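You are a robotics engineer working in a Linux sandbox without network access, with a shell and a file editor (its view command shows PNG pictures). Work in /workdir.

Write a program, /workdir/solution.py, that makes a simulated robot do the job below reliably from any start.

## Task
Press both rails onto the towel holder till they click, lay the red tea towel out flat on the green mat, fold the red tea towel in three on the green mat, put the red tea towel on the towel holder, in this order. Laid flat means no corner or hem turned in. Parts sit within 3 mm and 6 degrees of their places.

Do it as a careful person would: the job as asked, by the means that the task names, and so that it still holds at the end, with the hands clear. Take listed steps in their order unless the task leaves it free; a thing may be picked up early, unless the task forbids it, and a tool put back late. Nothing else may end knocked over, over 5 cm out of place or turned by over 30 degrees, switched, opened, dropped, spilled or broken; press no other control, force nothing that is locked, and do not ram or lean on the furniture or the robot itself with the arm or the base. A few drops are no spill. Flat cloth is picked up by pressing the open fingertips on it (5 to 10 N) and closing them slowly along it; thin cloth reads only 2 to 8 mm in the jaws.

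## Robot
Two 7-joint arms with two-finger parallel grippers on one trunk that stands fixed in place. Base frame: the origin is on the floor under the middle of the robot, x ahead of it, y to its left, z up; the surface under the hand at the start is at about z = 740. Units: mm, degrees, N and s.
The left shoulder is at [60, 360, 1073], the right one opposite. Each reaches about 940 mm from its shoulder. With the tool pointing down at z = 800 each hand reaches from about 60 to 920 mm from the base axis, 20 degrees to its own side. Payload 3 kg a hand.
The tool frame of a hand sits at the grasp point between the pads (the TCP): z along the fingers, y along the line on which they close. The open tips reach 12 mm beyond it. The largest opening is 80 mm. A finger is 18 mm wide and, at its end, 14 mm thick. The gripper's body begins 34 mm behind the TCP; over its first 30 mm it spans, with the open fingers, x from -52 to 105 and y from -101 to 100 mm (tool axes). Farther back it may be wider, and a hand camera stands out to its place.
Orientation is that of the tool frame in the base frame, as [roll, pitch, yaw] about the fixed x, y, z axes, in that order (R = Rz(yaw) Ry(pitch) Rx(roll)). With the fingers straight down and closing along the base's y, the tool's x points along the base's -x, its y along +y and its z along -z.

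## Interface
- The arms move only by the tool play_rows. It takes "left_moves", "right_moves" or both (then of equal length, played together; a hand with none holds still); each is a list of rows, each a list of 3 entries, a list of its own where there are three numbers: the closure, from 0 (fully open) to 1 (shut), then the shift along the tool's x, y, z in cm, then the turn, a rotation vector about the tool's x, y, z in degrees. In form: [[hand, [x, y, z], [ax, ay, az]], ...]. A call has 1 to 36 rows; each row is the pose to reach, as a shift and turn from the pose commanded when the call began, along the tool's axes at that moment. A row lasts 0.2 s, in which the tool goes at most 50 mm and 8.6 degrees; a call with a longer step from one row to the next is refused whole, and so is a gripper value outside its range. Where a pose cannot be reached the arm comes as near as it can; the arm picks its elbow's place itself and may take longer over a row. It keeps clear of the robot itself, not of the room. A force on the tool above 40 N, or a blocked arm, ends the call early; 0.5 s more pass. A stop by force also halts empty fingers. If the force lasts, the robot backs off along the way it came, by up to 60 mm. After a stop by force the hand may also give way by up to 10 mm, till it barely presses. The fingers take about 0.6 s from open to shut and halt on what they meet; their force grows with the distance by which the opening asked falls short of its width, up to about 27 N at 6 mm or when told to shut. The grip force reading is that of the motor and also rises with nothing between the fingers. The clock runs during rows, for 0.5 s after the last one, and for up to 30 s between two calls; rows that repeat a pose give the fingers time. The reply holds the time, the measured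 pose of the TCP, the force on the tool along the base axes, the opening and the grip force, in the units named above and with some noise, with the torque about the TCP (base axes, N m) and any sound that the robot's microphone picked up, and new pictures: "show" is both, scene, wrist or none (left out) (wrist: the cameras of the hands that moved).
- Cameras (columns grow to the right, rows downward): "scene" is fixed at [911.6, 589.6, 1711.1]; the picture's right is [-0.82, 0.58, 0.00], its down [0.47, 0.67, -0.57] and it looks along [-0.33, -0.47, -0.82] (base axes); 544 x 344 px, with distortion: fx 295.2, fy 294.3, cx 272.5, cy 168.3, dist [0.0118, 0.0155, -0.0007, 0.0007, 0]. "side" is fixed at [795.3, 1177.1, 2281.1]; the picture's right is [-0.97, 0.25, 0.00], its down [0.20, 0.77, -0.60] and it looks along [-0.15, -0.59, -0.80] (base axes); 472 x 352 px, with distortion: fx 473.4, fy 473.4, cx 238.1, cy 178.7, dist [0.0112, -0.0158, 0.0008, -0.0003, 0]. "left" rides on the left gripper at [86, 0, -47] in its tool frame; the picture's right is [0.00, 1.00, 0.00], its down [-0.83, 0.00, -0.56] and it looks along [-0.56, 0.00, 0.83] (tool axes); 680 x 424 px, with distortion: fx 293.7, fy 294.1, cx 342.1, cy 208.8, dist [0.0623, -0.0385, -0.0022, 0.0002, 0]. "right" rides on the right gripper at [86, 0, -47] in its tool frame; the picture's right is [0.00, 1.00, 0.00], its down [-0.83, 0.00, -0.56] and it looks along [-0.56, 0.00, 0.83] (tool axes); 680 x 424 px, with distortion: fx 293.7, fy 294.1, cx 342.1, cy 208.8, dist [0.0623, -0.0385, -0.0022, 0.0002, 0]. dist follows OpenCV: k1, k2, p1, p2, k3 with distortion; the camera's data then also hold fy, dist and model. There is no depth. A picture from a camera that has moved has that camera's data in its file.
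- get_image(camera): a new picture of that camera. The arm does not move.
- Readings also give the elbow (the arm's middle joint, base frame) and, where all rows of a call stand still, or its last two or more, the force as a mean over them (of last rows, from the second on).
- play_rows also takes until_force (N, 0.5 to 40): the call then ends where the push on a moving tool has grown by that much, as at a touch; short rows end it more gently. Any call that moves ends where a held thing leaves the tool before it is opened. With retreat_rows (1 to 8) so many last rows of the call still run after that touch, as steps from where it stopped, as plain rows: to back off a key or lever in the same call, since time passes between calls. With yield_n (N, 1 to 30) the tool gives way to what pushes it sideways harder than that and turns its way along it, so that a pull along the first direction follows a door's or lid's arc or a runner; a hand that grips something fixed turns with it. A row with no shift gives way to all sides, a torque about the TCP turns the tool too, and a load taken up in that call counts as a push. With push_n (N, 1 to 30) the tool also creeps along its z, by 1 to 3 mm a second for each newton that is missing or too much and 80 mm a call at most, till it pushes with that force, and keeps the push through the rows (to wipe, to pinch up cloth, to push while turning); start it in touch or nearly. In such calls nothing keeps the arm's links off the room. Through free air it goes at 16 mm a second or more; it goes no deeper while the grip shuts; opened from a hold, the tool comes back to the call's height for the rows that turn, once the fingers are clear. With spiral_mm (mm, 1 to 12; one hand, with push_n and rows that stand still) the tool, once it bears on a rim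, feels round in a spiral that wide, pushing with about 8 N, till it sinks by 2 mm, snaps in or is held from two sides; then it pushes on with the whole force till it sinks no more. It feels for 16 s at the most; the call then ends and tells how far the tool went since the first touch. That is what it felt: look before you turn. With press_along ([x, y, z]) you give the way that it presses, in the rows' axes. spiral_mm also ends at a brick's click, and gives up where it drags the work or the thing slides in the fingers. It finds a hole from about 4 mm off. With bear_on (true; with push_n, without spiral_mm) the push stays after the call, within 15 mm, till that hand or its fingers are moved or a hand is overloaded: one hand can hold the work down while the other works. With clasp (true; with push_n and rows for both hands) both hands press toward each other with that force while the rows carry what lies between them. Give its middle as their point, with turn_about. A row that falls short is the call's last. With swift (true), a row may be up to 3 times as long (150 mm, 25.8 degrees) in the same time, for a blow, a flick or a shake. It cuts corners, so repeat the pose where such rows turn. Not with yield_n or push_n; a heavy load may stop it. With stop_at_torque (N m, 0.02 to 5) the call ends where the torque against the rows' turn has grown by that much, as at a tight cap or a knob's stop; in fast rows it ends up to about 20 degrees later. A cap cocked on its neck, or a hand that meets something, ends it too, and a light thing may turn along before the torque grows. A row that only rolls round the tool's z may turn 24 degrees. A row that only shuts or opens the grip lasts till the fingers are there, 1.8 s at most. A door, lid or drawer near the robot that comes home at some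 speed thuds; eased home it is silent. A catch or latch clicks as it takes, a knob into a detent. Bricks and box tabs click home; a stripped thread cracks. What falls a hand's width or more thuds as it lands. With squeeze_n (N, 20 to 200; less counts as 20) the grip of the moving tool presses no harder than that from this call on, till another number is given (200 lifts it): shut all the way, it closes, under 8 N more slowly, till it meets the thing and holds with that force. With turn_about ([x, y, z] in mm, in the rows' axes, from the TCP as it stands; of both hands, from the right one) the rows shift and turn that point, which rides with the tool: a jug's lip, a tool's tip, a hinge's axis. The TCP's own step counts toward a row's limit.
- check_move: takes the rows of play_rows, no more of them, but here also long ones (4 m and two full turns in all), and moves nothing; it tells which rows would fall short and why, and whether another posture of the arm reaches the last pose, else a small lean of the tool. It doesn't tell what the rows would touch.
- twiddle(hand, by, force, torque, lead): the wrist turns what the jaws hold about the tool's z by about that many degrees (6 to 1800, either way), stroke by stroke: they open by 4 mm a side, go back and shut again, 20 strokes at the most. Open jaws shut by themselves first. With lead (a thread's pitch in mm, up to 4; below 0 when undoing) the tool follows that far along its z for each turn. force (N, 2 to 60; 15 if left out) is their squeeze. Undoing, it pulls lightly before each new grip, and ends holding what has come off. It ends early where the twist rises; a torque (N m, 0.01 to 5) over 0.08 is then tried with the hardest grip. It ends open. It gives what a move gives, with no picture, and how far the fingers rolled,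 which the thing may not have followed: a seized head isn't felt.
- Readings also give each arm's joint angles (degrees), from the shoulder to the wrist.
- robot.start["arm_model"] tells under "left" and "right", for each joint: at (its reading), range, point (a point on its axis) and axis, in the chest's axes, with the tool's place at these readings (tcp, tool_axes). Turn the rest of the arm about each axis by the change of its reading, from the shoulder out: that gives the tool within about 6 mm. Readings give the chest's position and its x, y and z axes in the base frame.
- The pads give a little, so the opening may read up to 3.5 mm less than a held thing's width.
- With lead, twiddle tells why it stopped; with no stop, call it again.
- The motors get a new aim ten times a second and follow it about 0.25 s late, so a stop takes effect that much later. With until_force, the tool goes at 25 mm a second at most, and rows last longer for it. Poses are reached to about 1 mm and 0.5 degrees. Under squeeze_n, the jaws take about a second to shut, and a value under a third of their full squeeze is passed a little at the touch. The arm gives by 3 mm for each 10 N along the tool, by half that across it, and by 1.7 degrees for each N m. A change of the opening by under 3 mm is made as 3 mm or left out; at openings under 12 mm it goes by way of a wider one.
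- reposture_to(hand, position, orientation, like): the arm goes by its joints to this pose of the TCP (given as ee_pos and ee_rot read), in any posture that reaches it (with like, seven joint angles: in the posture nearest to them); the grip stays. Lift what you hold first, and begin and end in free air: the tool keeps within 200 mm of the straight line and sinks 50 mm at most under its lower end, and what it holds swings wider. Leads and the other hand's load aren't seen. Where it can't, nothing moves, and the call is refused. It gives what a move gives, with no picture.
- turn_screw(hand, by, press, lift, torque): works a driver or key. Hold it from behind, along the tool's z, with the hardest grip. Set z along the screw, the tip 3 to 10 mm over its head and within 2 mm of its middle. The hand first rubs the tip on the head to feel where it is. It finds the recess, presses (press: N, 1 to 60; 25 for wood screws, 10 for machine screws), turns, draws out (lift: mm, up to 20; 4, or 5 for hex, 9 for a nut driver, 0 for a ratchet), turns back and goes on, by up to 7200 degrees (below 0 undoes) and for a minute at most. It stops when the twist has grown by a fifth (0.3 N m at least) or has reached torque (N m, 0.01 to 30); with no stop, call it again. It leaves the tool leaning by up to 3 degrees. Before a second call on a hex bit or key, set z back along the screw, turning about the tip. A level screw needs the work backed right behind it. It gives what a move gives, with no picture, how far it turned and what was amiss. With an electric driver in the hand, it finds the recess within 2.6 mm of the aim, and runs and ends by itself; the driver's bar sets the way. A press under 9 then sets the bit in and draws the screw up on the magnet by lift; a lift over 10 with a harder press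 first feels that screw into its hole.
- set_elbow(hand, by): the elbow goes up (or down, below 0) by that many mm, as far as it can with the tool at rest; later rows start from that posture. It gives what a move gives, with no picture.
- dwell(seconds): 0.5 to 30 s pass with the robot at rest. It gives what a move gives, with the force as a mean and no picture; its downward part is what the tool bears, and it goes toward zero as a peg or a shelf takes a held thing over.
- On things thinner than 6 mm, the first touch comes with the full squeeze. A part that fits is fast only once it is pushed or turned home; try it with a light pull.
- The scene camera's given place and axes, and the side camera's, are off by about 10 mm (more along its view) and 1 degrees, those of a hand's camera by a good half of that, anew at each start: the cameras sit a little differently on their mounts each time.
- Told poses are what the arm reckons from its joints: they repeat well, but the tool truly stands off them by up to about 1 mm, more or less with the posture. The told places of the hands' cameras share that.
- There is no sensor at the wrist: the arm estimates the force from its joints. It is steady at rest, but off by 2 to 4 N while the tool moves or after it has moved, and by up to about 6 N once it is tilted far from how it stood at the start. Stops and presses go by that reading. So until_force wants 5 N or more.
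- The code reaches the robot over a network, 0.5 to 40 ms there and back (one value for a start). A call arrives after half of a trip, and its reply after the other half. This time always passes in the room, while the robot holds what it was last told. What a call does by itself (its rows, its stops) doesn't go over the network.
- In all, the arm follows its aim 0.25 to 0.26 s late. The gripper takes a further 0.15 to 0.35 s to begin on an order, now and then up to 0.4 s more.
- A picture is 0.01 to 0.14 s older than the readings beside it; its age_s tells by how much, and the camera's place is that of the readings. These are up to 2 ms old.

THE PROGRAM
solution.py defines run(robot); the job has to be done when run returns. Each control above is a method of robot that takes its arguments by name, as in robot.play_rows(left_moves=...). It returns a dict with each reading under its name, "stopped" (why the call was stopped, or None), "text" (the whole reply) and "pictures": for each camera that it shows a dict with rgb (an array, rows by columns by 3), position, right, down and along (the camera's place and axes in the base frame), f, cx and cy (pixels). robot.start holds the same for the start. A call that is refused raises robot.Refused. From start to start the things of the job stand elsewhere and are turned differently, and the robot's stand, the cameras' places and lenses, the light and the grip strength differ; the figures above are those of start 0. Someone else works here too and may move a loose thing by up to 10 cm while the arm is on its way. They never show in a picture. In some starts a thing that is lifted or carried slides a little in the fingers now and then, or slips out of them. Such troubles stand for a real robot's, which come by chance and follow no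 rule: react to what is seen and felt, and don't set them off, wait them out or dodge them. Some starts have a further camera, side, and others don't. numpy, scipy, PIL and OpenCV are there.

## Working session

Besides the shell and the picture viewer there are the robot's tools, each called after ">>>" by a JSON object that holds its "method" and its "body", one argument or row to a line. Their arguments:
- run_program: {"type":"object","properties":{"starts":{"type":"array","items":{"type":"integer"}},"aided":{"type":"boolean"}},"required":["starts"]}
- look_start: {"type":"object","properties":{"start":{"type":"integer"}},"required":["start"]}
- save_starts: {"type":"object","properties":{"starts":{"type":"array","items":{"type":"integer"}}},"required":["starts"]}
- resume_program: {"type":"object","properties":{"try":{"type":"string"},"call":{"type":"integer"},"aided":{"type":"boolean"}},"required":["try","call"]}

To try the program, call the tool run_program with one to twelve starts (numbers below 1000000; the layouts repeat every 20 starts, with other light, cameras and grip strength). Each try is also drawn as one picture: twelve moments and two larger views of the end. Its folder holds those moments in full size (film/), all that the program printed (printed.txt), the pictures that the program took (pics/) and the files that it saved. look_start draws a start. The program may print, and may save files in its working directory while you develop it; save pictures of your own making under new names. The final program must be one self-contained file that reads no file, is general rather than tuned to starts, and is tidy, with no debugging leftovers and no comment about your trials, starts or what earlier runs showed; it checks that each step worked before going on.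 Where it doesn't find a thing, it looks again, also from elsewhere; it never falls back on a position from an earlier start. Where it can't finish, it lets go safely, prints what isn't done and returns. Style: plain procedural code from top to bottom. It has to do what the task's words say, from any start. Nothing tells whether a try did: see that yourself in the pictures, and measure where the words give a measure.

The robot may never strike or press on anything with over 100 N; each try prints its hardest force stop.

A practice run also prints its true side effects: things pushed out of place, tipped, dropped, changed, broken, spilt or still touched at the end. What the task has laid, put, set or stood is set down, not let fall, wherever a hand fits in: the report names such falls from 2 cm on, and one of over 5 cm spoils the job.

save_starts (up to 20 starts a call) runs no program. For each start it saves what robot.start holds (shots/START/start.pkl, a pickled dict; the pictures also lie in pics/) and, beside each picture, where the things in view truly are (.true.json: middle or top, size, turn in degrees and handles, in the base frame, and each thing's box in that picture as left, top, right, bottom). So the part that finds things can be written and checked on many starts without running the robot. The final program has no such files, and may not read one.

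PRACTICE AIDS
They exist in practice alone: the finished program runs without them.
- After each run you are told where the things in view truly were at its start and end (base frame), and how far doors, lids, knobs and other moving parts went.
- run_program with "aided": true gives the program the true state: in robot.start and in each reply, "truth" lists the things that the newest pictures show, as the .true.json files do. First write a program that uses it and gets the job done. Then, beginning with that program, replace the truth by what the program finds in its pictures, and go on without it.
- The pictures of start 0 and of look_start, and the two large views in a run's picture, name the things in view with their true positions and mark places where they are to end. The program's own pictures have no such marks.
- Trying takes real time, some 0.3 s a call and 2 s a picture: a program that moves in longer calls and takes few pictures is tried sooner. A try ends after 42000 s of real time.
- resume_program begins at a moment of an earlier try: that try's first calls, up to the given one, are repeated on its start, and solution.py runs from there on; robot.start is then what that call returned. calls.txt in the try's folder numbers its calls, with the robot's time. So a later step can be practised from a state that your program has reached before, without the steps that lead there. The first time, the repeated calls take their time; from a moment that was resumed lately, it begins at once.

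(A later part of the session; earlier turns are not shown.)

```bash
cd /workdir && wc -l src/*.py && cat build.sh && cat src/10_head.py src/20_motion.py
```

```text
   66 src/10_head.py
  256 src/20_motion.py
  240 src/30_vision.py
  266 src/40_rails.py
  220 src/50_cloth_vision.py
  271 src/60_cloth.py
   59 src/90_run.py
 1378 total
#!/bin/bash
# build.sh [dev [run-file]]
cd /workdir
if [ "$1" = dev ]; then
  { cat src/[1-8]*.py; cat ${2:-src/90_run.py}; echo "TRACE = 'survey look_at_holder take_bar mount_rail stand_up draw_from_wall slide_holder look_at_towel choose_hem pinch grip_tip grip_corner take_other_end hang_and_trail hang hang_and_lay open_out lay_flat fold_towel lies_flat lies_folded carry_stack stow_towel on_holder do_job'.split()"; cat dev/hooks.py; } > solution.py
else cat src/[1-9]*.py > solution.py; fi
python3 -m py_compile solution.py && wc -l solution.py
"""Mounts the rails on the towel holder, spreads and folds the tea towel, and lays it on the holder.

Lengths are in mm and angles in degrees, in the robot's base frame.
"""
import itertools

import cv2
import numpy as np
from scipy.optimize import least_squares
from scipy.spatial.transform import Rotation

TABLE = 740.0
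MAT = (340.0, 510.0, 0.0)           # sizes: along a thing's own axis, across it, height
BOARD = (310.0, 220.0, 14.0)
BAR = (220.0, 18.0, 18.0)
BOARD_TOP = TABLE + BOARD[2]
FOOT = 30.0                         # a rail's bar stands on two feet of this height
FOOT_ALONG = 68.0
BAR_HEIGHT = BOARD_TOP + FOOT + BAR[2] / 2
SEAT = 100.0                        # from the holder's axis to a row of pegs
FEELING = [(0, 0, 0), (0, 1.7, 0), (0, -1.7, 0), (1.7, 0, 0), (-1.7, 0, 0), (0, 0, 1), (0, 0, -1), (1.7, 1.7, 0),
           (-1.7, -1.7, 0), (1.7, -1.7, 0), (-1.7, 1.7, 0), (0, 3.4, 0), (0, -3.4, 0), (3.4, 0, 0), (-3.4, 0, 0)]
WALL = 640.0                        # how far the table reaches to the right of the mat's middle
FRONT = 215.0                       # and how far toward the robot
FROM_INSIDE = 80.0                  # yaws round this one keep the right wrist away from the wall
LONG, SHORT = 450.0, 280.0          # the towel's hems
FOLDING = [(-10, 298), (160, 140), (112, 127), (68, 92), (42, 50), (33, 23)]      # from the lowest hem: onward, up
QUARTERS = np.array([[-1, -1], [-1, 1], [1, -1], [1, 1]])
ONE_LAYER = 3.9                     # the most that the jaws read on a single layer of cloth
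RED = -1.15                         # tint level below which the towel begins
HANDS = ('left', 'right')
CAMERAS_OUT = {'left': -90, 'right': 90}      # yaws of two hands that hold cloth side by side
SHOULDER = {'left': np.array([60.0, 360.0, 1073.0]), 'right': np.array([60.0, -360.0, 1073.0])}
USUAL_POSTURE = {'left': [-20, -25, 0, 140, 0, 65, -20], 'right': [0, -25, 0, 140, 0, 65, 0]}

state = {}                          # latest readings, grip orders and camera corrections


# ---------------------------------------------------------------- geometry

def unit(v):
    v = np.asarray(v, float)
    return v / max(np.linalg.norm(v), 1e-9)


def heading(v):
    return float(np.degrees(np.arctan2(v[1], v[0])))


def way(angle):
    return np.array([np.cos(np.radians(angle)), np.sin(np.radians(angle))])


def nearest_turn(angle, wanted, period=180):
    return (angle - wanted + period / 2) % period - period / 2 + wanted


def at(xy, z):
    return np.array([xy[0], xy[1], z], float)


def down(yaw=0.0, pitch=0.0, roll=0.0):
    """Fingers down, the camera's side away from `yaw`; pitch tips the fingers back under the camera."""
    return Rotation.from_euler('ZYX', [yaw, pitch, roll], degrees=True).as_matrix() @ np.diag([-1.0, 1.0, -1.0])


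# ---------------------------------------------------------------- moving

def pose(hand):
    readings = state['readings']
    return (np.array(readings[hand + '_ee_pos'], float),
            Rotation.from_euler('xyz', readings[hand + '_ee_rot'], degrees=True).as_matrix())


def gap(hand):
    return state['readings'][hand + '_width']


def holds(*hands):
    return all(gap(hand) > 1.0 and state['opening'][hand] == 0 for hand in hands)


def spare_reach(hand, position, axes):
    """How much farther the arm could stretch or fold at this pose of the tool."""
    arm = position - 207 * axes[:, 2] - SHOULDER[hand]
    along = arm @ axes[:, 2]
    wrist = np.hypot(np.linalg.norm(arm - along * axes[:, 2]) - 88, along)
    return min(705 - wrist, wrist - 255)


def easy_yaw(hand, xy):
    """The yaw at which the wrist is near the middle of its range."""
    return heading(xy[:2] - SHOULDER[hand][:2]) + (-30 if hand == 'left' else 30)


def within_turn(hand, xy, yaw):
    return abs(nearest_turn(yaw - easy_yaw(hand, xy), 0, 360)) < 148


def yaw_of(axes):
    return heading(axes[:2, 1]) - 90


def spun(axes, angle):
    return Rotation.from_euler('z', angle, degrees=True).as_matrix() @ axes


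def leanings(hand, position, yaw):
    """Poses with the fingers down but pointing more and more outward or inward."""
    outward = unit(position[:2] - SHOULDER[hand][:2])
    return [(position, Rotation.from_rotvec([lean * outward[1], -lean * outward[0], 0], degrees=True).as_matrix() @ down(yaw))
            for lean in sorted(range(-30, 46, 5), key=abs)]


def pitchings(hand, position, yaw):
    """Poses with the fingertips level and the hand pitched more and more, as far as the table allows."""
    return [(position, down(yaw, pitch)) for pitch in (0, -5, 5, -10, 10, -15, 15, -19, 20, 25, 30)]


def arm_shape(hand, position, axes):
    """The wrist's bend at this pose with the elbow up, and rows of middle and radius that stand for arm and gripper."""
    flange = position - 207 * axes[:, 2]
    arm = flange - SHOULDER[hand]
    outward = unit(arm - (arm @ axes[:, 2]) * axes[:, 2])
    wrist = flange - 88 * outward
    line, length = unit(wrist - SHOULDER[hand]), np.clip(np.linalg.norm(wrist - SHOULDER[hand]), 150, 715)
    along = (327 ** 2 - 393 ** 2 + length ** 2) / (2 * length)
    elbow = SHOULDER[hand] + along * line + np.sqrt(327 ** 2 - along ** 2) * unit([0, 0, 1] - line[2] * line)
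    inner = np.cross(axes[:, 2], outward) * (1 if hand == 'left' else -1)
    balls = [(elbow + s * (wrist - elbow) + aside * inner, radius) for s, aside, radius in
             ((0, 0, 70), (0.2, 0, 62), (0.4, 15, 62), (0.55, 65, 42), (0.7, 80, 38), (0.85, 80, 42), (1, 80, 52), (1, 0, 52))]
    balls += [(position - back * axes[:, 2], 46) for back in (115, 160, 205, 250)]
    balls += [(position + axes @ [x, y, -62], 35) for x, y in ((0, -70), (0, -25), (0, 25), (0, 70), (72, 0), (-22, 0))]
    return (heading([(wrist - elbow) @ axes[:, 2], (wrist - elbow) @ outward]) - 12,
            np.array([np.r_[middle, radius] for middle, radius in balls]))


def arm_gap(one, other):
    return (np.linalg.norm(one[:, None, :3] - other[:, :3], axis=2) - one[:, None, 3] - other[:, 3]).min()


def easiest(options):
    """Of each hand's poses the first that lie within reach and keep the arms apart, and by how much they miss that.

    A nearly straight wrist is avoided too, since the forearm may roll over there.
    """
    rated = [[(min(spare_reach(hand, *option) - 8, 0), rank, *arm_shape(hand, *option), option)
              for rank, option in enumerate(poses)] for hand, poses in options.items()]
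    best = None
    for choice in itertools.product(*rated):
        misses, ranks, bends, balls, poses = zip(*choice)
        miss = sum(misses) + (min(arm_gap(*balls) - 35, 0) if len(balls) == 2 else 0)
        merit = miss - 0.1 * sum(ranks) + 0.1 * sum(min(bend - 14, 0) for bend in bends)
        if best is None or merit > best[0]:
            best = merit, dict(zip(options, poses)), -miss
    return best[1:]


def leaning(hand, position, yaw):
    return easiest({hand: leanings(hand, position, yaw)})[0][hand]


def pitched(hand, position, yaw):
    return easiest({hand: pitchings(hand, position, yaw)})[0][hand]


def play(robot, rows, **options):
    """Plays rows of (position, axes, opening) in the base frame, one list for each hand that moves."""
    moves = {}
    for hand, poses in rows.items():
        start, axes = pose(hand)
        moves[hand + '_moves'] = [[float(1 - opening / 80), ((position - start) @ axes / 10).tolist(),
                                   Rotation.from_matrix(axes.T @ turned).as_rotvec(degrees=True).tolist()]
                                  for position, turned, opening in poses]
    reply = state['readings'] = robot.play_rows(**moves, **options)
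    for hand, poses in rows.items():
        state['opening'][hand] = poses[-1][2]
    heard = [line for line in reply['text'].splitlines() if line.startswith('heard')]
    state['clicks'] += any('snap' in line or 'click' in line for line in heard)
    return not reply['stopped']


def travel(robot, step=45, rest=0, **named):
    """Takes hands through equally many waypoints (position, axes[, opening]); False if it was stopped."""
    routes = {hand: named.pop(hand) for hand in HANDS if hand in named}
    last = {hand: pose(hand) + (state['opening'][hand],) for hand in routes}
    rows = {hand: [] for hand in routes}
    for goals in zip(*routes.values()):
        goals = {hand: (tuple(goal) + last[hand][2:])[:3] for hand, goal in zip(routes, goals)}
        shifts = {hand: goal[0] - last[hand][0] for hand, goal in goals.items()}
        turns = {hand: Rotation.from_matrix(last[hand][1].T @ goal[1]).as_rotvec() for hand, goal in goals.items()}
        count = int(0.99 + max(max(np.linalg.norm(shifts[hand]) / step, np.degrees(np.linalg.norm(turns[hand])) / 8)
                               for hand in routes))
        for hand, goal in goals.items():
            rows[hand] += [(last[hand][0] + s * shifts[hand],
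                            last[hand][1] @ Rotation.from_rotvec(s * turns[hand]).as_matrix(), goal[2])
                           for s in np.arange(1, count + 1) / count]
        last = goals
    rows = {hand: poses + [last[hand]] * max(rest, not poses) for hand, poses in rows.items()}
    if not play(robot, {hand: poses[:36] for hand, poses in rows.items()}, **named):
        return False
    remaining = {hand: poses[36:] for hand, poses in rows.items() if len(poses) > 36}
    return not remaining or travel(robot, 49, **remaining, **named)


def lift_off(robot, hands):
    """Takes the fingertips off what they press on, slowly at first so that it doesn't spring."""
    here = {hand: pose(hand) + (state['opening'][hand],) for hand in hands}
    play(robot, {hand: [(position + [0, 0, rise], axes, opening) for rise in (1.5, 3, 5, 12, 40, 80)]
                 for hand, (position, axes, opening) in here.items()})


def let_go(robot, hands, opening=50, rise=70):
    here = {hand: pose(hand) for hand in hands}
    play(robot, {hand: [(position, axes, opening)] for hand, (position, axes) in here.items()})
    travel(robot, **{hand: [(position + [0, 0, 15], axes), (position + [0, 0, rise], axes)]
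                     for hand, (position, axes) in here.items()})


def press_and_slide(robot, touch, axes, shift, opening, force):
    """Presses the right fingertips on a thing and slides it over the table."""
    if not go_alone(robot, 'right', (touch + [0, 0, 90], axes, opening)):
        return
    travel(robot, right=[(touch + [0, 0, 12], axes)])
    travel(robot, step=4, until_force=6, right=[(touch - [0, 0, 8], axes)])
    position = pose('right')[0]
    steps = np.r_[0, 0, 0, np.linspace(0, 1, 2 + min(int(np.linalg.norm(shift) / 10), 28)), 1, 1]
    play(robot, {'right': [(position + s * at(shift, 0), axes, opening) for s in steps]}, push_n=force)
    lift_off(robot, ['right'])


def parked(hand):
    return at((400, 480 if hand == 'left' else -370), 1060), down(0, 10), 14


def viewpoint(hand, xy, yaw, height):
    """The pose from which the hand's camera sees a place on the table past the nearly shut fingers."""
    for pitch in range(23, -26, -4):
        axes = down(yaw, pitch)
        sight = axes @ [-0.39, 0, 0.92]
        position = at(xy, TABLE) + sight * height / sight[2] - axes @ [86, 0, -47]
        if spare_reach(hand, position, axes) > 10:
            break
    return position, axes, 14


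def raise_elbow(robot, hand):
    """Brings an elbow that has swung out sideways back over the arm."""
    outward = unit(pose(hand)[0][:2] - SHOULDER[hand][:2])
    elbow = np.array(state['readings'][hand + '_elbow'])[:2] - SHOULDER[hand][:2]
    if abs(elbow @ [-outward[1], outward[0]]) > 140:
        state['readings'] = robot.set_elbow(hand=hand, by=250)


def unroll(robot, hand):
    """Parks an empty hand by way of its joints if its forearm has rolled over; True if it did."""
    if abs(state['readings'][hand + '_joint angles'][4]) < 115 or holds(hand):
        return False
    position, axes = pose(hand)
    travel(robot, **{hand: [(at(position, max(position[2], 900)), axes, 14)]})
    position, axes, _ = parked(hand)
    try:
        state['readings'] = robot.reposture_to(hand=hand, position=position.tolist(), like=USUAL_POSTURE[hand],
                                               orientation=Rotation.from_matrix(axes).as_euler('xyz', degrees=True).tolist())
    except robot.Refused:
        return False
    return True


def drawn_apart(places):
    """The two hands' places, moved out to their own sides till one arm can pass the other."""
    left, right = places['left'], places['right']
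    low = min(right[1], max((left[1] + right[1]) / 2 - 170, -400))
    return {hand: np.array([max(places[hand][0], 370), y, places[hand][2]])
            for hand, y in zip(HANDS, (max(left[1], low + 340), low))}


def route_between(goals):
    """Waypoints to one pose for each hand: above the rails, clear of each other and with the wrists within their range."""
    starts = {hand: at(pose(hand)[0], max(pose(hand)[0][2], 850)) for hand in goals}
    leaving, nearing = starts, {hand: at(goal[0], max(goal[0][2], 850)) for hand, goal in goals.items()}
    if len(goals) == 2:
        leaving, nearing = drawn_apart(leaving), drawn_apart(nearing)
    routes = {}
    for hand, goal in goals.items():
        position, axes = pose(hand)
        turn = (nearest_turn(yaw_of(goal[1]), easy_yaw(hand, goal[0]), 360)
                - nearest_turn(yaw_of(axes), easy_yaw(hand, position), 360))
        halfway = Rotation.from_matrix([spun(axes, turn / 2), spun(goal[1], -turn / 2)]).mean().as_matrix()
        routes[hand] = [(starts[hand], axes), (leaving[hand], axes), ((leaving[hand] + nearing[hand]) / 2, halfway, goal[2]),
                        (nearing[hand], goal[1]), goal]
    return routes


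def go(robot, **goals):
    """Moves empty hands to one pose each; False if they didn't get there."""
    for _ in range(2):
        arrived = travel(robot, rest=1, **route_between(goals))
        for hand in goals:
            raise_elbow(robot, hand)
        if not any([unroll(robot, hand) for hand in goals]):
            break
    return arrived and all(np.linalg.norm(pose(hand)[0] - goal[0]) < 25 for hand, goal in goals.items())


def go_alone(robot, hand, goal):
    """Moves one hand to a pose while the other, unless it holds something, stands aside."""
    other = HANDS[hand == 'left']
    if holds(other) or np.linalg.norm(pose(other)[0] - parked(other)[0]) < 30:
        return go(robot, **{hand: goal})
    return go(robot, **{hand: goal, other: parked(other)})


def photo(robot, hand):
    return make_view(robot.get_image(camera=hand)['pictures'][hand], hand, *pose(hand), gap(hand))


def look(robot, hand, xy, yaw, height):
    go_alone(robot, hand, viewpoint(hand, xy, yaw, height))
    return photo(robot, hand)
```

```bash
cd /workdir && cat src/30_vision.py src/40_rails.py
```

```text
# ---------------------------------------------------------------- pictures

def camera(view, correction=None):
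    """Place and axes of a hand camera, with the error of its mount taken out."""
    error = state['mount'][view['hand']] if correction is None else correction
    axes = np.array([view['right'], view['down'], view['along']], float)
    return view['position'] + error[:3] @ axes, Rotation.from_rotvec(error[3:], degrees=True).as_matrix() @ axes


def project(view, points, correction=None):
    place, axes = camera(view, correction)
    q = (np.reshape(points, (-1, 3)) - place) @ axes.T
    depth = np.maximum(q[:, 2], 0.5 * np.hypot(q[:, 0], q[:, 1]) + 1e-6)
    x, y = q[:, 0] / depth, q[:, 1] / depth
    k1, k2, p1, p2, k3 = view['dist']
    r2 = np.minimum(x * x + y * y, 2.2)
    stretch = 1 + k1 * r2 + k2 * r2 ** 2 + k3 * r2 ** 3
    u = view['f'] * (x * stretch + 2 * p1 * x * y + p2 * (r2 + 2 * x * x)) + view['cx']
    v = view['fy'] * (y * stretch + p1 * (r2 + 2 * y * y) + 2 * p2 * x * y) + view['cy']
    return np.c_[u, v]


def sample(image, pixels):
    pixels = np.asarray(pixels, np.float32)
    return cv2.remap(image, pixels[..., 0], pixels[..., 1], cv2.INTER_LINEAR,
                     borderMode=cv2.BORDER_CONSTANT, borderValue=(np.nan,) * 3)


def make_view(picture, hand, position, axes, width):
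    """Adds `tint`, a green-against-magenta index that shade leaves alone, blank where the fingers show."""
    view = dict(picture, hand=hand)
    view.setdefault('fy', view['f'])
    view.setdefault('dist', np.zeros(5))
    logs = np.log(cv2.GaussianBlur(np.asarray(view['rgb'], np.float32), (0, 0), 0.7) + 4)
    hidden = np.zeros(logs.shape[:2], np.uint8)
    for side in (1, -1):
        finger = np.array([[x, side * (width / 2 + y), z] for x in (-10, 10) for y, z in
                           ((-1, 12), (15, 12), (-1, -36), (30, -36))])
        hull = cv2.convexHull(project(view, position + finger @ axes.T).astype(np.int32))
        cv2.fillConvexPoly(hidden, hull, 1)
    logs[cv2.dilate(hidden, np.ones((25, 25))) > 0] = np.nan
    view['logs'] = logs
    view['tint'] = 2 * logs[..., 1] - logs[..., 0] - logs[..., 2]
    return view


def plan_grid(low, high, step):
    xs, ys = np.arange(low[0], high[0], step), np.arange(low[1], high[1], step)
    return np.stack(np.meshgrid(xs, ys, indexing='ij'), -1)


def plan(view, layer, grid, z):
    """A layer of the picture as seen from straight above, true for what lies at height z."""
    points = np.concatenate([grid, np.full(grid.shape[:2] + (1,), z)], -1)
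    return sample(view[layer], project(view, points).reshape(grid.shape))


def smooth(image):
    return cv2.GaussianBlur(image, (3, 3), 0)


def disc(size):
    return cv2.getStructuringElement(cv2.MORPH_ELLIPSE, (size, size))


def blobs(mask, least):
    """Masks of the connected patches of at least that many cells, the largest first."""
    count, labels, stats, _ = cv2.connectedComponentsWithStats(mask.astype(np.uint8))
    order = sorted(range(1, count), key=lambda k: -stats[k, 4])
    return [labels == k for k in order if stats[k, 4] >= least]


def learn_tints(view):
    """Notes the tints of table and mat, which set the scale for this camera."""
    tint = plan(view, 'tint', plan_grid((330, -500), (780, 500), 5), TABLE)
    tint = tint[np.isfinite(tint)]
    green = np.median(tint[tint > np.percentile(tint, 95) - 0.15])
    wood = tint[np.abs(tint - (green - 0.37)) < 0.08]
    if len(wood) < 0.1 * len(tint):
        return False
    state['tints'][view['hand']] = np.median(wood), green
    return True


def levels(view, grid, z):
    """Tint from above on the scale of table 0 and mat 1: the board is 0.3, a rail -0.6, the towel -2."""
    wood, green = state['tints'][view['hand']]
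    return (plan(view, 'tint', grid, z) - wood) / (green - wood)


# ---------------------------------------------------------------- rigid things

def make_box(xy, z, yaw, size, edge, swell):
    """`edge` is 1 where the tint falls on leaving the thing, -1 where it rises, 0 where it may do either.

    `swell` is by how many pixels blur makes the thing look larger than it is.
    """
    return {'xy': np.array(xy, float), 'z': z, 'yaw': yaw, 'size': np.array(size), 'edge': edge, 'swell': swell}


def box_points(box, local):
    turn = np.array([way(box['yaw']), way(box['yaw'] + 90)])
    return np.c_[box['xy'] + local[:, :2] @ turn, box['z'] + local[:, 2]]


def find_edges(view, box, reach):
    """Points of the box's outline, the pixels where the picture has an edge near them, and its normals."""
    corners = np.array([[a, b, c] for a in (-.5, .5) for b in (-.5, .5) for c in (-.5, .5)]) * box['size']
    place, _ = camera(view)
    rays = box_points(box, corners) - place
    ring = corners[cv2.convexHull((1000 * rays[:, :2] / rays[:, 2:]).astype(np.float32), returnPoints=False)[:, 0]]
    local, onward = [], []
    for a, b in zip(ring, np.roll(ring, -1, 0)):
        length = np.linalg.norm(b - a)
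        if length > 10 and abs(b[2] - a[2]) < 1:
            for s in np.linspace(5, length - 5, max(int(length / 7), 5)):
                local.append(a + (b - a) * s / length)
                onward.append((b - a) / length)
    local, onward = np.array(local), np.array(onward)
    pixels = project(view, box_points(box, local))
    along = project(view, box_points(box, local + onward)) - pixels
    along /= np.maximum(np.linalg.norm(along, axis=1, keepdims=True), 1e-9)
    normals = along[:, ::-1] * [1, -1]
    inward = project(view, box_points(box, 0.98 * local)) - pixels
    normals *= -np.sign(np.sum(normals * inward, 1, keepdims=True))
    steps = np.arange(-reach - 2, reach + 2.1, 0.5)
    profile = np.mean([sample(view['tint'], (pixels + k * along)[:, None] + steps[None, :, None] * normals[:, None])
                       for k in (-2, -1, 0, 1, 2)], 0)
    fall = profile[:, :-6] - profile[:, 6:]
    fall = np.nan_to_num(fall * box['edge'] if box['edge'] else np.abs(fall))
    best = np.clip(fall.argmax(1), 1, fall.shape[1] - 2)
    rows = np.arange(len(best))
    before, peak, after = (fall[rows, best + k] for k in (-1, 0, 1))
    offset = steps[3:-3][best] + 0.25 * (before - after) / np.minimum(before - 2 * peak + after, -1e-6)
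    wood, green = state['tints'][view['hand']]
    good = np.isfinite(profile).all(1) & (peak >= np.maximum(before, after))
    good &= peak > (0.22 if box['edge'] else 0.07) * (green - wood)
    if box['edge'] >= 0:
        good &= np.nan_to_num(profile).min(1) > wood - 0.3 * (green - wood)
    return local[good], (pixels + offset[:, None] * normals)[good], normals[good]


def fit_boxes(views, boxes, reaches, calibrate=False, free_height=False):
    """Moves the boxes, and the camera's mount if asked, till their outlines meet the edges in the views."""
    hand = views[0]['hand']
    for reach in reaches:
        seen = [(view, k) + find_edges(view, box, reach) for view in views for k, box in enumerate(boxes)]
        mount = state['mount'][hand]

        def moved(x, k):
            box, change = boxes[k], x[6 + 5 * k:]
            return dict(box, xy=box['xy'] + change[:2], yaw=box['yaw'] + change[2],
                        z=box['z'] + change[3] * free_height, swell=box['swell'] + change[4] * free_height)

        def misses(x, view, k, local, pixels, normals):
            box = moved(x, k)
            shown = project(view, box_points(box, local), mount + x[:6] * calibrate)
            return np.sum((shown - pixels) * normals, 1) + box['swell']

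        def residuals(x):
            priors = [(mount + x[:6]) * calibrate / [5, 5, 5, 0.6, 0.6, 0.6], x * 0.01]
            return np.concatenate([misses(x, *s) for s in seen] + priors)

        x = least_squares(residuals, np.zeros(6 + 5 * len(boxes)), loss='cauchy', f_scale=max(reach / 6, 0.7),
                          max_nfev=25).x
        support = [sum(int(np.sum(np.abs(misses(x, *s)) < 1.5)) for s in seen if s[1] == k) for k in range(len(boxes))]
        fitted = [moved(x, k) for k in range(len(boxes))]
        for box, new, count in zip(boxes, fitted, support):
            box.update(new, support=count * 7 / (2 * len(views) * (box['size'][0] + box['size'][1])))
        state['mount'][hand] = mount + x[:6] * calibrate


def best_rectangle(image, contrast, grid, size, yaws):
    """Share of its rim that shows, place and yaw of the rectangle at whose rim the image falls off most evenly."""
    step = grid[1, 0, 0] - grid[0, 0, 0]
    slope = np.nan_to_num(2 * np.array(np.gradient(image)))
    slope = (slope / np.maximum(np.hypot(*slope), contrast)).astype(np.float32)
    half = int(np.hypot(size[0], size[1]) / 2 / step) + 2
    cells = plan_grid((-half, -half), (half + 1, half + 1), 1) * step
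    best = (-np.inf, None, None)
    for yaw in yaws:
        along, across = cells @ way(yaw), cells @ way(yaw + 90)
        past_end, past_side = np.abs(along) - size[0] / 2, np.abs(across) - size[1] / 2
        rim = np.abs(np.maximum(past_end, past_side)) < step
        outward = np.where((past_end > past_side)[..., None], np.sign(along)[..., None] * way(yaw),
                           np.sign(across)[..., None] * way(yaw + 90))
        score = -sum(cv2.filter2D(slope[k], -1, outward[..., k] * rim / rim.sum(), borderType=cv2.BORDER_CONSTANT)
                     for k in (0, 1))
        cell = np.unravel_index(score.argmax(), score.shape)
        if score[cell] > best[0]:
            best = (score[cell], grid[cell], yaw)
    return best


def spot_mat(views):
    grid = plan_grid((150, -650), (950, 650), 6)
    green = np.fmax.reduce([np.clip(levels(view, grid, TABLE), 0.45, 0.8) for view in views])
    score, xy, yaw = best_rectangle(smooth(green), 0.15, grid, MAT, np.arange(-20, 21, 2.0))
    return make_box(xy, TABLE, yaw, MAT, 1, -0.5) if score > 0.3 else None


def spot_board(view):
    grid = plan_grid((150, -900), (1000, 350), 4)
    level = levels(view, grid, BOARD_TOP)
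    rails, green = (cv2.dilate(mask.astype(np.uint8), disc(3)) > 0 for mask in (level < -0.3, level > 0.65))
    level[green], level[rails] = 0, np.nan
    score, xy, yaw = best_rectangle(np.maximum(smooth(level), 0), 0.08, grid, BOARD, np.arange(0, 180, 3.0))
    return make_box(xy, BOARD_TOP - BOARD[2] / 2, yaw, BOARD, 0, 0.6) if score > 0.33 else None


def spot_rails(view, around):
    """The rails' bars near a place; `feet` is the way to which a bar that lies on its side has its feet."""
    grid = plan_grid(around - 330, around + 330, 1.5)
    level = levels(view, grid, BAR_HEIGHT)
    cloth = cv2.dilate(cv2.morphologyEx((level < RED).astype(np.uint8), cv2.MORPH_CLOSE, disc(11)), disc(5))
    dark = cv2.morphologyEx(((level < -0.28) & (cloth == 0)).astype(np.uint8), cv2.MORPH_OPEN, disc(5))
    rails = []
    for blob in blobs(dark, 800):
        points = grid[cv2.morphologyEx(blob.astype(np.uint8), cv2.MORPH_OPEN, disc(7)) > 0]
        if not 600 < len(points) < 4200:
            continue
        axis = np.linalg.eigh(np.cov(points.T))[1][:, 1]
        side = np.array([-axis[1], axis[0]])
        along, across = points @ axis, points @ side
        xy = axis * (along.min() + along.max()) / 2 + side * np.median(across)
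        past_ends = xy + np.outer([-1, 1], axis) * (np.ptp(along) / 2 + 7)
        if not 160 < np.ptp(along) < 250 or np.ptp(across) > 70 or np.isnan(levels(view, past_ends[None], BAR_HEIGHT)).any():
            continue
        place, _ = camera(view)
        scale = (BAR[0] + 2.5) / np.ptp(along)
        rough = make_box(place[:2] + (xy - place[:2]) * scale, place[2] + (BAR_HEIGHT - place[2]) * scale,
                         heading(axis), BAR, -1, -0.7)
        rough['feet'] = side * np.sign(across.mean() - np.median(across))
        fine = dict(rough)
        fit_boxes([view], [fine], (6, 3), free_height=True)
        agreed = fine['support'] > 0.7 and np.linalg.norm(fine['xy'] - rough['xy']) < 5 and abs(fine['z'] - rough['z']) < 13
        rail = dict(fine, z=(fine['z'] + rough['z']) / 2) if agreed else rough
        if TABLE - 5 < rail['z'] < BAR_HEIGHT + 25:
            rails.append(rail)
    return rails
# ---------------------------------------------------------------- finding the workplace

def survey(robot):
    """Finds mat and holder, and learns from their edges how each hand's camera sits."""
    for x, spread_y in ((520, 280), (430, 200), (620, 330)):
        go(robot, left=viewpoint('left', (x, spread_y), 0, 480), right=viewpoint('right', (x, -spread_y), 0, 480))
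        views = {hand: [photo(robot, hand)] for hand in HANDS}
        if all([learn_tints(views[hand][0]) for hand in HANDS]):
            mat, board = spot_mat([views[hand][0] for hand in HANDS]), spot_board(views['right'][0])
            if mat and board:
                break
    else:
        return False
    beside = mat['xy'] + [0, 190]
    for turn, height, left_yaw in ((0, 400, -85), (90, 330, 35)):
        go(robot, left=viewpoint('left', beside, left_yaw, 320),
           right=viewpoint('right', board['xy'], nearest_turn(board['yaw'] + turn, FROM_INSIDE), height))
        for hand in HANDS:
            views[hand].append(photo(robot, hand))
    latest = spot_board(views['right'][-1])
    unmoved = latest and np.linalg.norm(latest['xy'] - board['xy']) < 22
    fit_boxes(views['right'], [mat, latest] if unmoved else [mat], (16, 8, 4), calibrate=True)
    fit_boxes(views['left'], [dict(mat)], (16, 8, 4), calibrate=True)
    state['mat'], state['board'], state['rails'] = mat, latest or board, []
    return True


def board_under(rails):
    """Where the board is if both rails stand in their places on it, since they hide its sides then."""
    if len(rails) != 2:
        return None
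    yaw = (rails[0]['yaw'] + nearest_turn(rails[1]['yaw'], rails[0]['yaw'])) / 2
    apart = rails[0]['xy'] - rails[1]['xy']
    if abs(apart @ way(yaw)) > 8 or abs(np.linalg.norm(apart) - 2 * SEAT) > 9 or abs(yaw - rails[0]['yaw']) > 2:
        return None
    return dict(state['board'], xy=(rails[0]['xy'] + rails[1]['xy']) / 2, yaw=yaw)


def look_at_holder(robot):
    """Measures the board and the rails on or beside it anew; False if the board can't be seen from anywhere."""
    settled = 0
    for turn, height in ((90, 355), (90, 385), (0, 450), (90, 500), (90, 370)):
        known = state['board']
        view = look(robot, 'right', known['xy'], nearest_turn(known['yaw'] + turn, FROM_INSIDE), height)
        rails = spot_rails(view, known['xy'])
        board = board_under(rails)
        if not board:
            board = spot_board(view)
            if not board:
                continue
            fit_boxes([view], [board], (8, 4))
        board['yaw'] = nearest_turn(board['yaw'], known['yaw'])
        state['board'] = board
        if np.linalg.norm(board['xy'] - known['xy']) < 20:
            state['rails'], settled = rails, settled + 1
            if len(rails) == 2 or settled == 3:
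                break
    return settled > 0


# ---------------------------------------------------------------- the rails

def on_board(xy):
    """A place along and across the holder's axis."""
    board = state['board']
    return (xy - board['xy']) @ np.array([way(board['yaw']), way(board['yaw'] + 90)]).T


def surface(xy):
    return BOARD_TOP if np.all(np.abs(on_board(xy)) < np.array(BOARD[:2]) / 2) else TABLE


def stands(rail):
    """Whether the bar is as high as it is on its feet."""
    return rail['z'] > surface(rail['xy']) + FOOT - 1


def seat_of(rail):
    """1 or -1 for a rail that stands at one of its two places, else 0."""
    along, across = on_board(rail['xy'])
    skew = nearest_turn(rail['yaw'] - state['board']['yaw'], 0)
    there = abs(along) < 12 and abs(abs(across) - SEAT) < 10 and abs(skew) < 6 and stands(rail)
    return int(np.sign(across)) if there else 0


def room_at_wall(xy, yaw):
    """The gap between the wall and the body of a gripper that stands there."""
    body = [xy[1] - x * way(yaw)[1] + y * way(yaw + 90)[1] for x, y in ((-52, 0), (105, 0), (0, -104), (0, 104))]
    return min(body) - state['mat']['xy'][1] + WALL


def take_bar(robot, hand, rail, offset, yaw, z):
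    """Grips a rail's bar from above, `offset` from its middle toward `yaw`, unless it has been moved."""
    xy, axes = rail['xy'] + offset * way(yaw), down(yaw)
    if room_at_wall(xy, yaw) < 0 or not go(robot, **{hand: (at(xy, 885), axes, 44)}):
        return False
    again = dict(rail)
    fit_boxes([photo(robot, hand)], [again], (14, 6))
    shift = again['xy'] - rail['xy']
    if again['support'] < 0.2 or abs(shift @ way(yaw + 90)) > 6 or abs(shift @ way(yaw)) > 22:
        return False
    travel(robot, **{hand: [(at(xy, z + 28), axes)]})
    travel(robot, step=8, until_force=10, **{hand: [(at(xy, z), axes)]})
    if pose(hand)[0][2] < z + 4:
        play(robot, {hand: [(at(xy, z), axes, 0)]})
        if 14 < gap(hand) < 22:
            return True
    let_go(robot, [hand], 44)
    return False


def set_down(robot, hand, lowest):
    """Lowers what the hand holds till it bears, and tells the height reached."""
    position, axes = pose(hand)
    travel(robot, step=4, until_force=6, **{hand: [(at(position, lowest), axes)]})
    return pose(hand)[0][2]


def press_home(robot, clicks, forces):
    """Pushes the held rail straight down till there have been more than that many clicks."""
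    for force in forces:
        if state['clicks'] == clicks and gap('right') > 10:
            play(robot, {'right': [pose('right') + (0,)] * 7}, push_n=force)


def mount_rail(robot, rail, side):
    """Sets a standing rail over one row of pegs, feels for them, and presses it home; True if it clicked."""
    board = state['board']
    yaw = nearest_turn(rail['yaw'], easy_yaw('right', rail['xy']))
    seated = BAR_HEIGHT - 6
    if not take_bar(robot, 'right', rail, 0, yaw, seated - BOARD_TOP + surface(rail['xy'])):
        return False
    clicks = state['clicks']
    start, axes = pose('right')
    seat = board['xy'] + side * SEAT * way(board['yaw'] + 90)
    seat_yaw = nearest_turn(board['yaw'], yaw)
    height = seated + (36 if side * on_board(rail['xy'])[1] > 0 else 72)
    route = [(at(start, height), axes)]
    for along, across, turn in FEELING:
        xy, axes = seat + along * way(seat_yaw) + across * way(seat_yaw + 90), down(seat_yaw + turn)
        if travel(robot, step=25, rest=1, right=route + [(at(xy, height), axes)]) and gap('right') > 10:
            height = set_down(robot, 'right', seated - 18)
            sunk = height < seated + 6
            press_home(robot, clicks, (22, 30, 30) if sunk else (22,))
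            if sunk or state['clicks'] > clicks:
                break
        if gap('right') < 10:
            break
        height = pose('right')[0][2] + 9
        route = [(at(pose('right')[0], height), axes)]
    else:
        beside = seat - side * 50 * way(board['yaw'] + 90)
        travel(robot, step=20, right=[(at(seat, height + 20), axes), (at(beside, height + 20), axes)])
        set_down(robot, 'right', seated - 18)
    let_go(robot, ['right'], 44)
    return state['clicks'] > clicks


def stand_up(robot, rail):
    """Passes a rail that lies on its side to the left hand, which takes it from behind and stands it on the mat."""
    feet = heading(rail['feet'])
    yaw = nearest_turn(feet + 90, easy_yaw('right', rail['xy']))
    offset = -95 * np.sign(way(yaw) @ way(feet + 90))
    if not take_bar(robot, 'right', rail, offset, yaw, max(rail['z'], surface(rail['xy']) + 14)):
        return
    middle = np.array([min(state['mat']['xy'][0], 520) + 40, state['mat']['xy'][1] + 40, 860])
    tip = Rotation.from_euler('y', 30, degrees=True).as_matrix()
    giving = middle + [0, -95, 0], tip @ down(nearest_turn(yaw - feet, 0, 360))
    taking = Rotation.from_euler('y', -60, degrees=True).as_matrix() @ down(-90)
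    grip = middle + [0, 95, 0]
    position, axes = pose('right')
    travel(robot, step=30, right=[(at(position, 845), axes), giving])
    if gap('right') > 10:
        travel(robot, left=[(grip - 110 * taking[:, 2] + [0, 90, 30], taking, 60), (grip - 60 * taking[:, 2], taking)])
        travel(robot, step=10, until_force=10, left=[(grip + 2 * taking[:, 2], taking)])
        play(robot, {'left': [pose('left') + (0,)]})
    if gap('right') > 10 and not 14 < gap('left') < 22:
        play(robot, {'left': [pose('left') + (60,)]})
        travel(robot, left=[(grip - 80 * taking[:, 2], taking), parked('left')])
        travel(robot, step=30, right=[(at(position, 845), axes), (position + [0, 0, 10], axes)])
        set_down(robot, 'right', position[2] - 3)
        let_go(robot, ['right'], 44)
        return
    play(robot, {'right': [pose('right') + (60,)]})
    travel(robot, right=[(giving[0] - 70 * giving[1][:, 2], giving[1]), parked('right')])
    if gap('left') > 10:
        standing = TABLE + FOOT + BAR[2] / 2
        travel(robot, step=30, left=[(at(grip, 850), down(-90)), (at(grip, standing + 12), down(-90))])
        set_down(robot, 'left', standing - 10)
        let_go(robot, ['left'], 50)


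def slide_holder(robot, xy):
    """Slides the holder over the table, fingertips pressed on the middle of its board; True once it is seen there."""
    for force in (12, 16, 22, 28, 28):
        board = state['board']
        if np.linalg.norm(xy - board['xy']) < 12:
            return True
        yaw = max((nearest_turn(board['yaw'] + 90, easy_yaw('right', board['xy']) + turn) for turn in (0, -60, 60)),
                  key=lambda yaw: min(room_at_wall(xy, yaw), room_at_wall(board['xy'], yaw), 20))
        press_and_slide(robot, at(board['xy'], BOARD_TOP + 13), down(yaw, 12), xy - board['xy'], 70, force)
        board['xy'] = np.array(xy)
        if not look_at_holder(robot):
            return False
    return np.linalg.norm(xy - state['board']['xy']) < 25


def draw_from_wall(robot, rail, distance):
    """Makes room beside a rail that has fallen by the wall, and slides it out to where it can be gripped."""
    board = state['board']['xy']
    if surface(rail['xy']) == TABLE:
        slide_holder(robot, np.array([board[0], max(board[1], state['mat']['xy'][1] - WALL + 430)]))
    if room_at_wall(rail['xy'], -90) > -8:
        press_and_slide(robot, at(rail['xy'], surface(rail['xy']) + BAR[2] + 13), down(-90, -12), distance * way(90), 14, 6)


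def look_for_rails(robot):
    """Both rails, on the holder or, failing that, with one of them on the mat or by the wall."""
    if look_at_holder(robot) and len(state['rails']) == 2:
        return state['rails']
    rails = []
    board, mat = state['board']['xy'], state['mat']['xy']
    for xy, yaw, height in ((board, 0, 400), (mat, 0, 400), (np.array([board[0], mat[1] - WALL + 160]), -60, 330)):
        for rail in spot_rails(look(robot, 'right', xy, yaw, height), xy) if len(rails) < 2 else []:
            if all(np.linalg.norm(rail['xy'] - other['xy']) > 15 for other in rails):
                rails.append(rail)
    return rails


def mount_rails(robot):
    """Clicks both rails on, also if they slip or fall on the way; returns the holder's own place, or None."""
    clicked, home = set(), None
    for _ in range(14):
        rails = look_for_rails(robot)
        seats = [seat_of(rail) for rail in rails]
        if len(rails) == 2:
            clicked &= set(seats)
        if len(clicked) == 2:
            return state['board']['xy'] if home is None else home
        waiting = [(rail, seat) for rail, seat in zip(rails, seats) if seat not in clicked]
        if not waiting:
            continue
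        rail, seat = max(waiting, key=lambda item: (stands(item[0]), item[1] != 0))
        room = min(room_at_wall(rail['xy'] + along * way(rail['yaw']), nearest_turn(rail['yaw'], easy_yaw('right', rail['xy'])))
                   for along in (-95, 95))
        if not stands(rail) and room < 0:
            home = state['board']['xy'] if home is None else home
            draw_from_wall(robot, rail, 25 - room)
        elif not stands(rail):
            stand_up(robot, rail)
        else:
            others = [on_board(other['xy'])[1] for other in rails if other is not rail]
            side = seat or -sum(seats) or (1 if on_board(rail['xy'])[1] > np.mean(others or [0]) else -1)
            if mount_rail(robot, rail, side):
                clicked.add(side)
    return None


def clear_mat(robot):
    """Slides the holder away from the mat till the hands and the towel have room."""
    board, middle = state['board'], state['mat']['xy'][1]
    extent = np.abs([way(board['yaw'])[1], way(board['yaw'] + 90)[1]])
    rails, plate = extent @ [BAR[0] / 2, SEAT + BAR[1] / 2], extent @ BOARD[:2] / 2
    farthest = max(min(middle - 335 - rails, middle - 260 - plate), middle - WALL + 22 + plate)
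    return slide_holder(robot, np.array([board['xy'][0], min(board['xy'][1], farthest)]))
```

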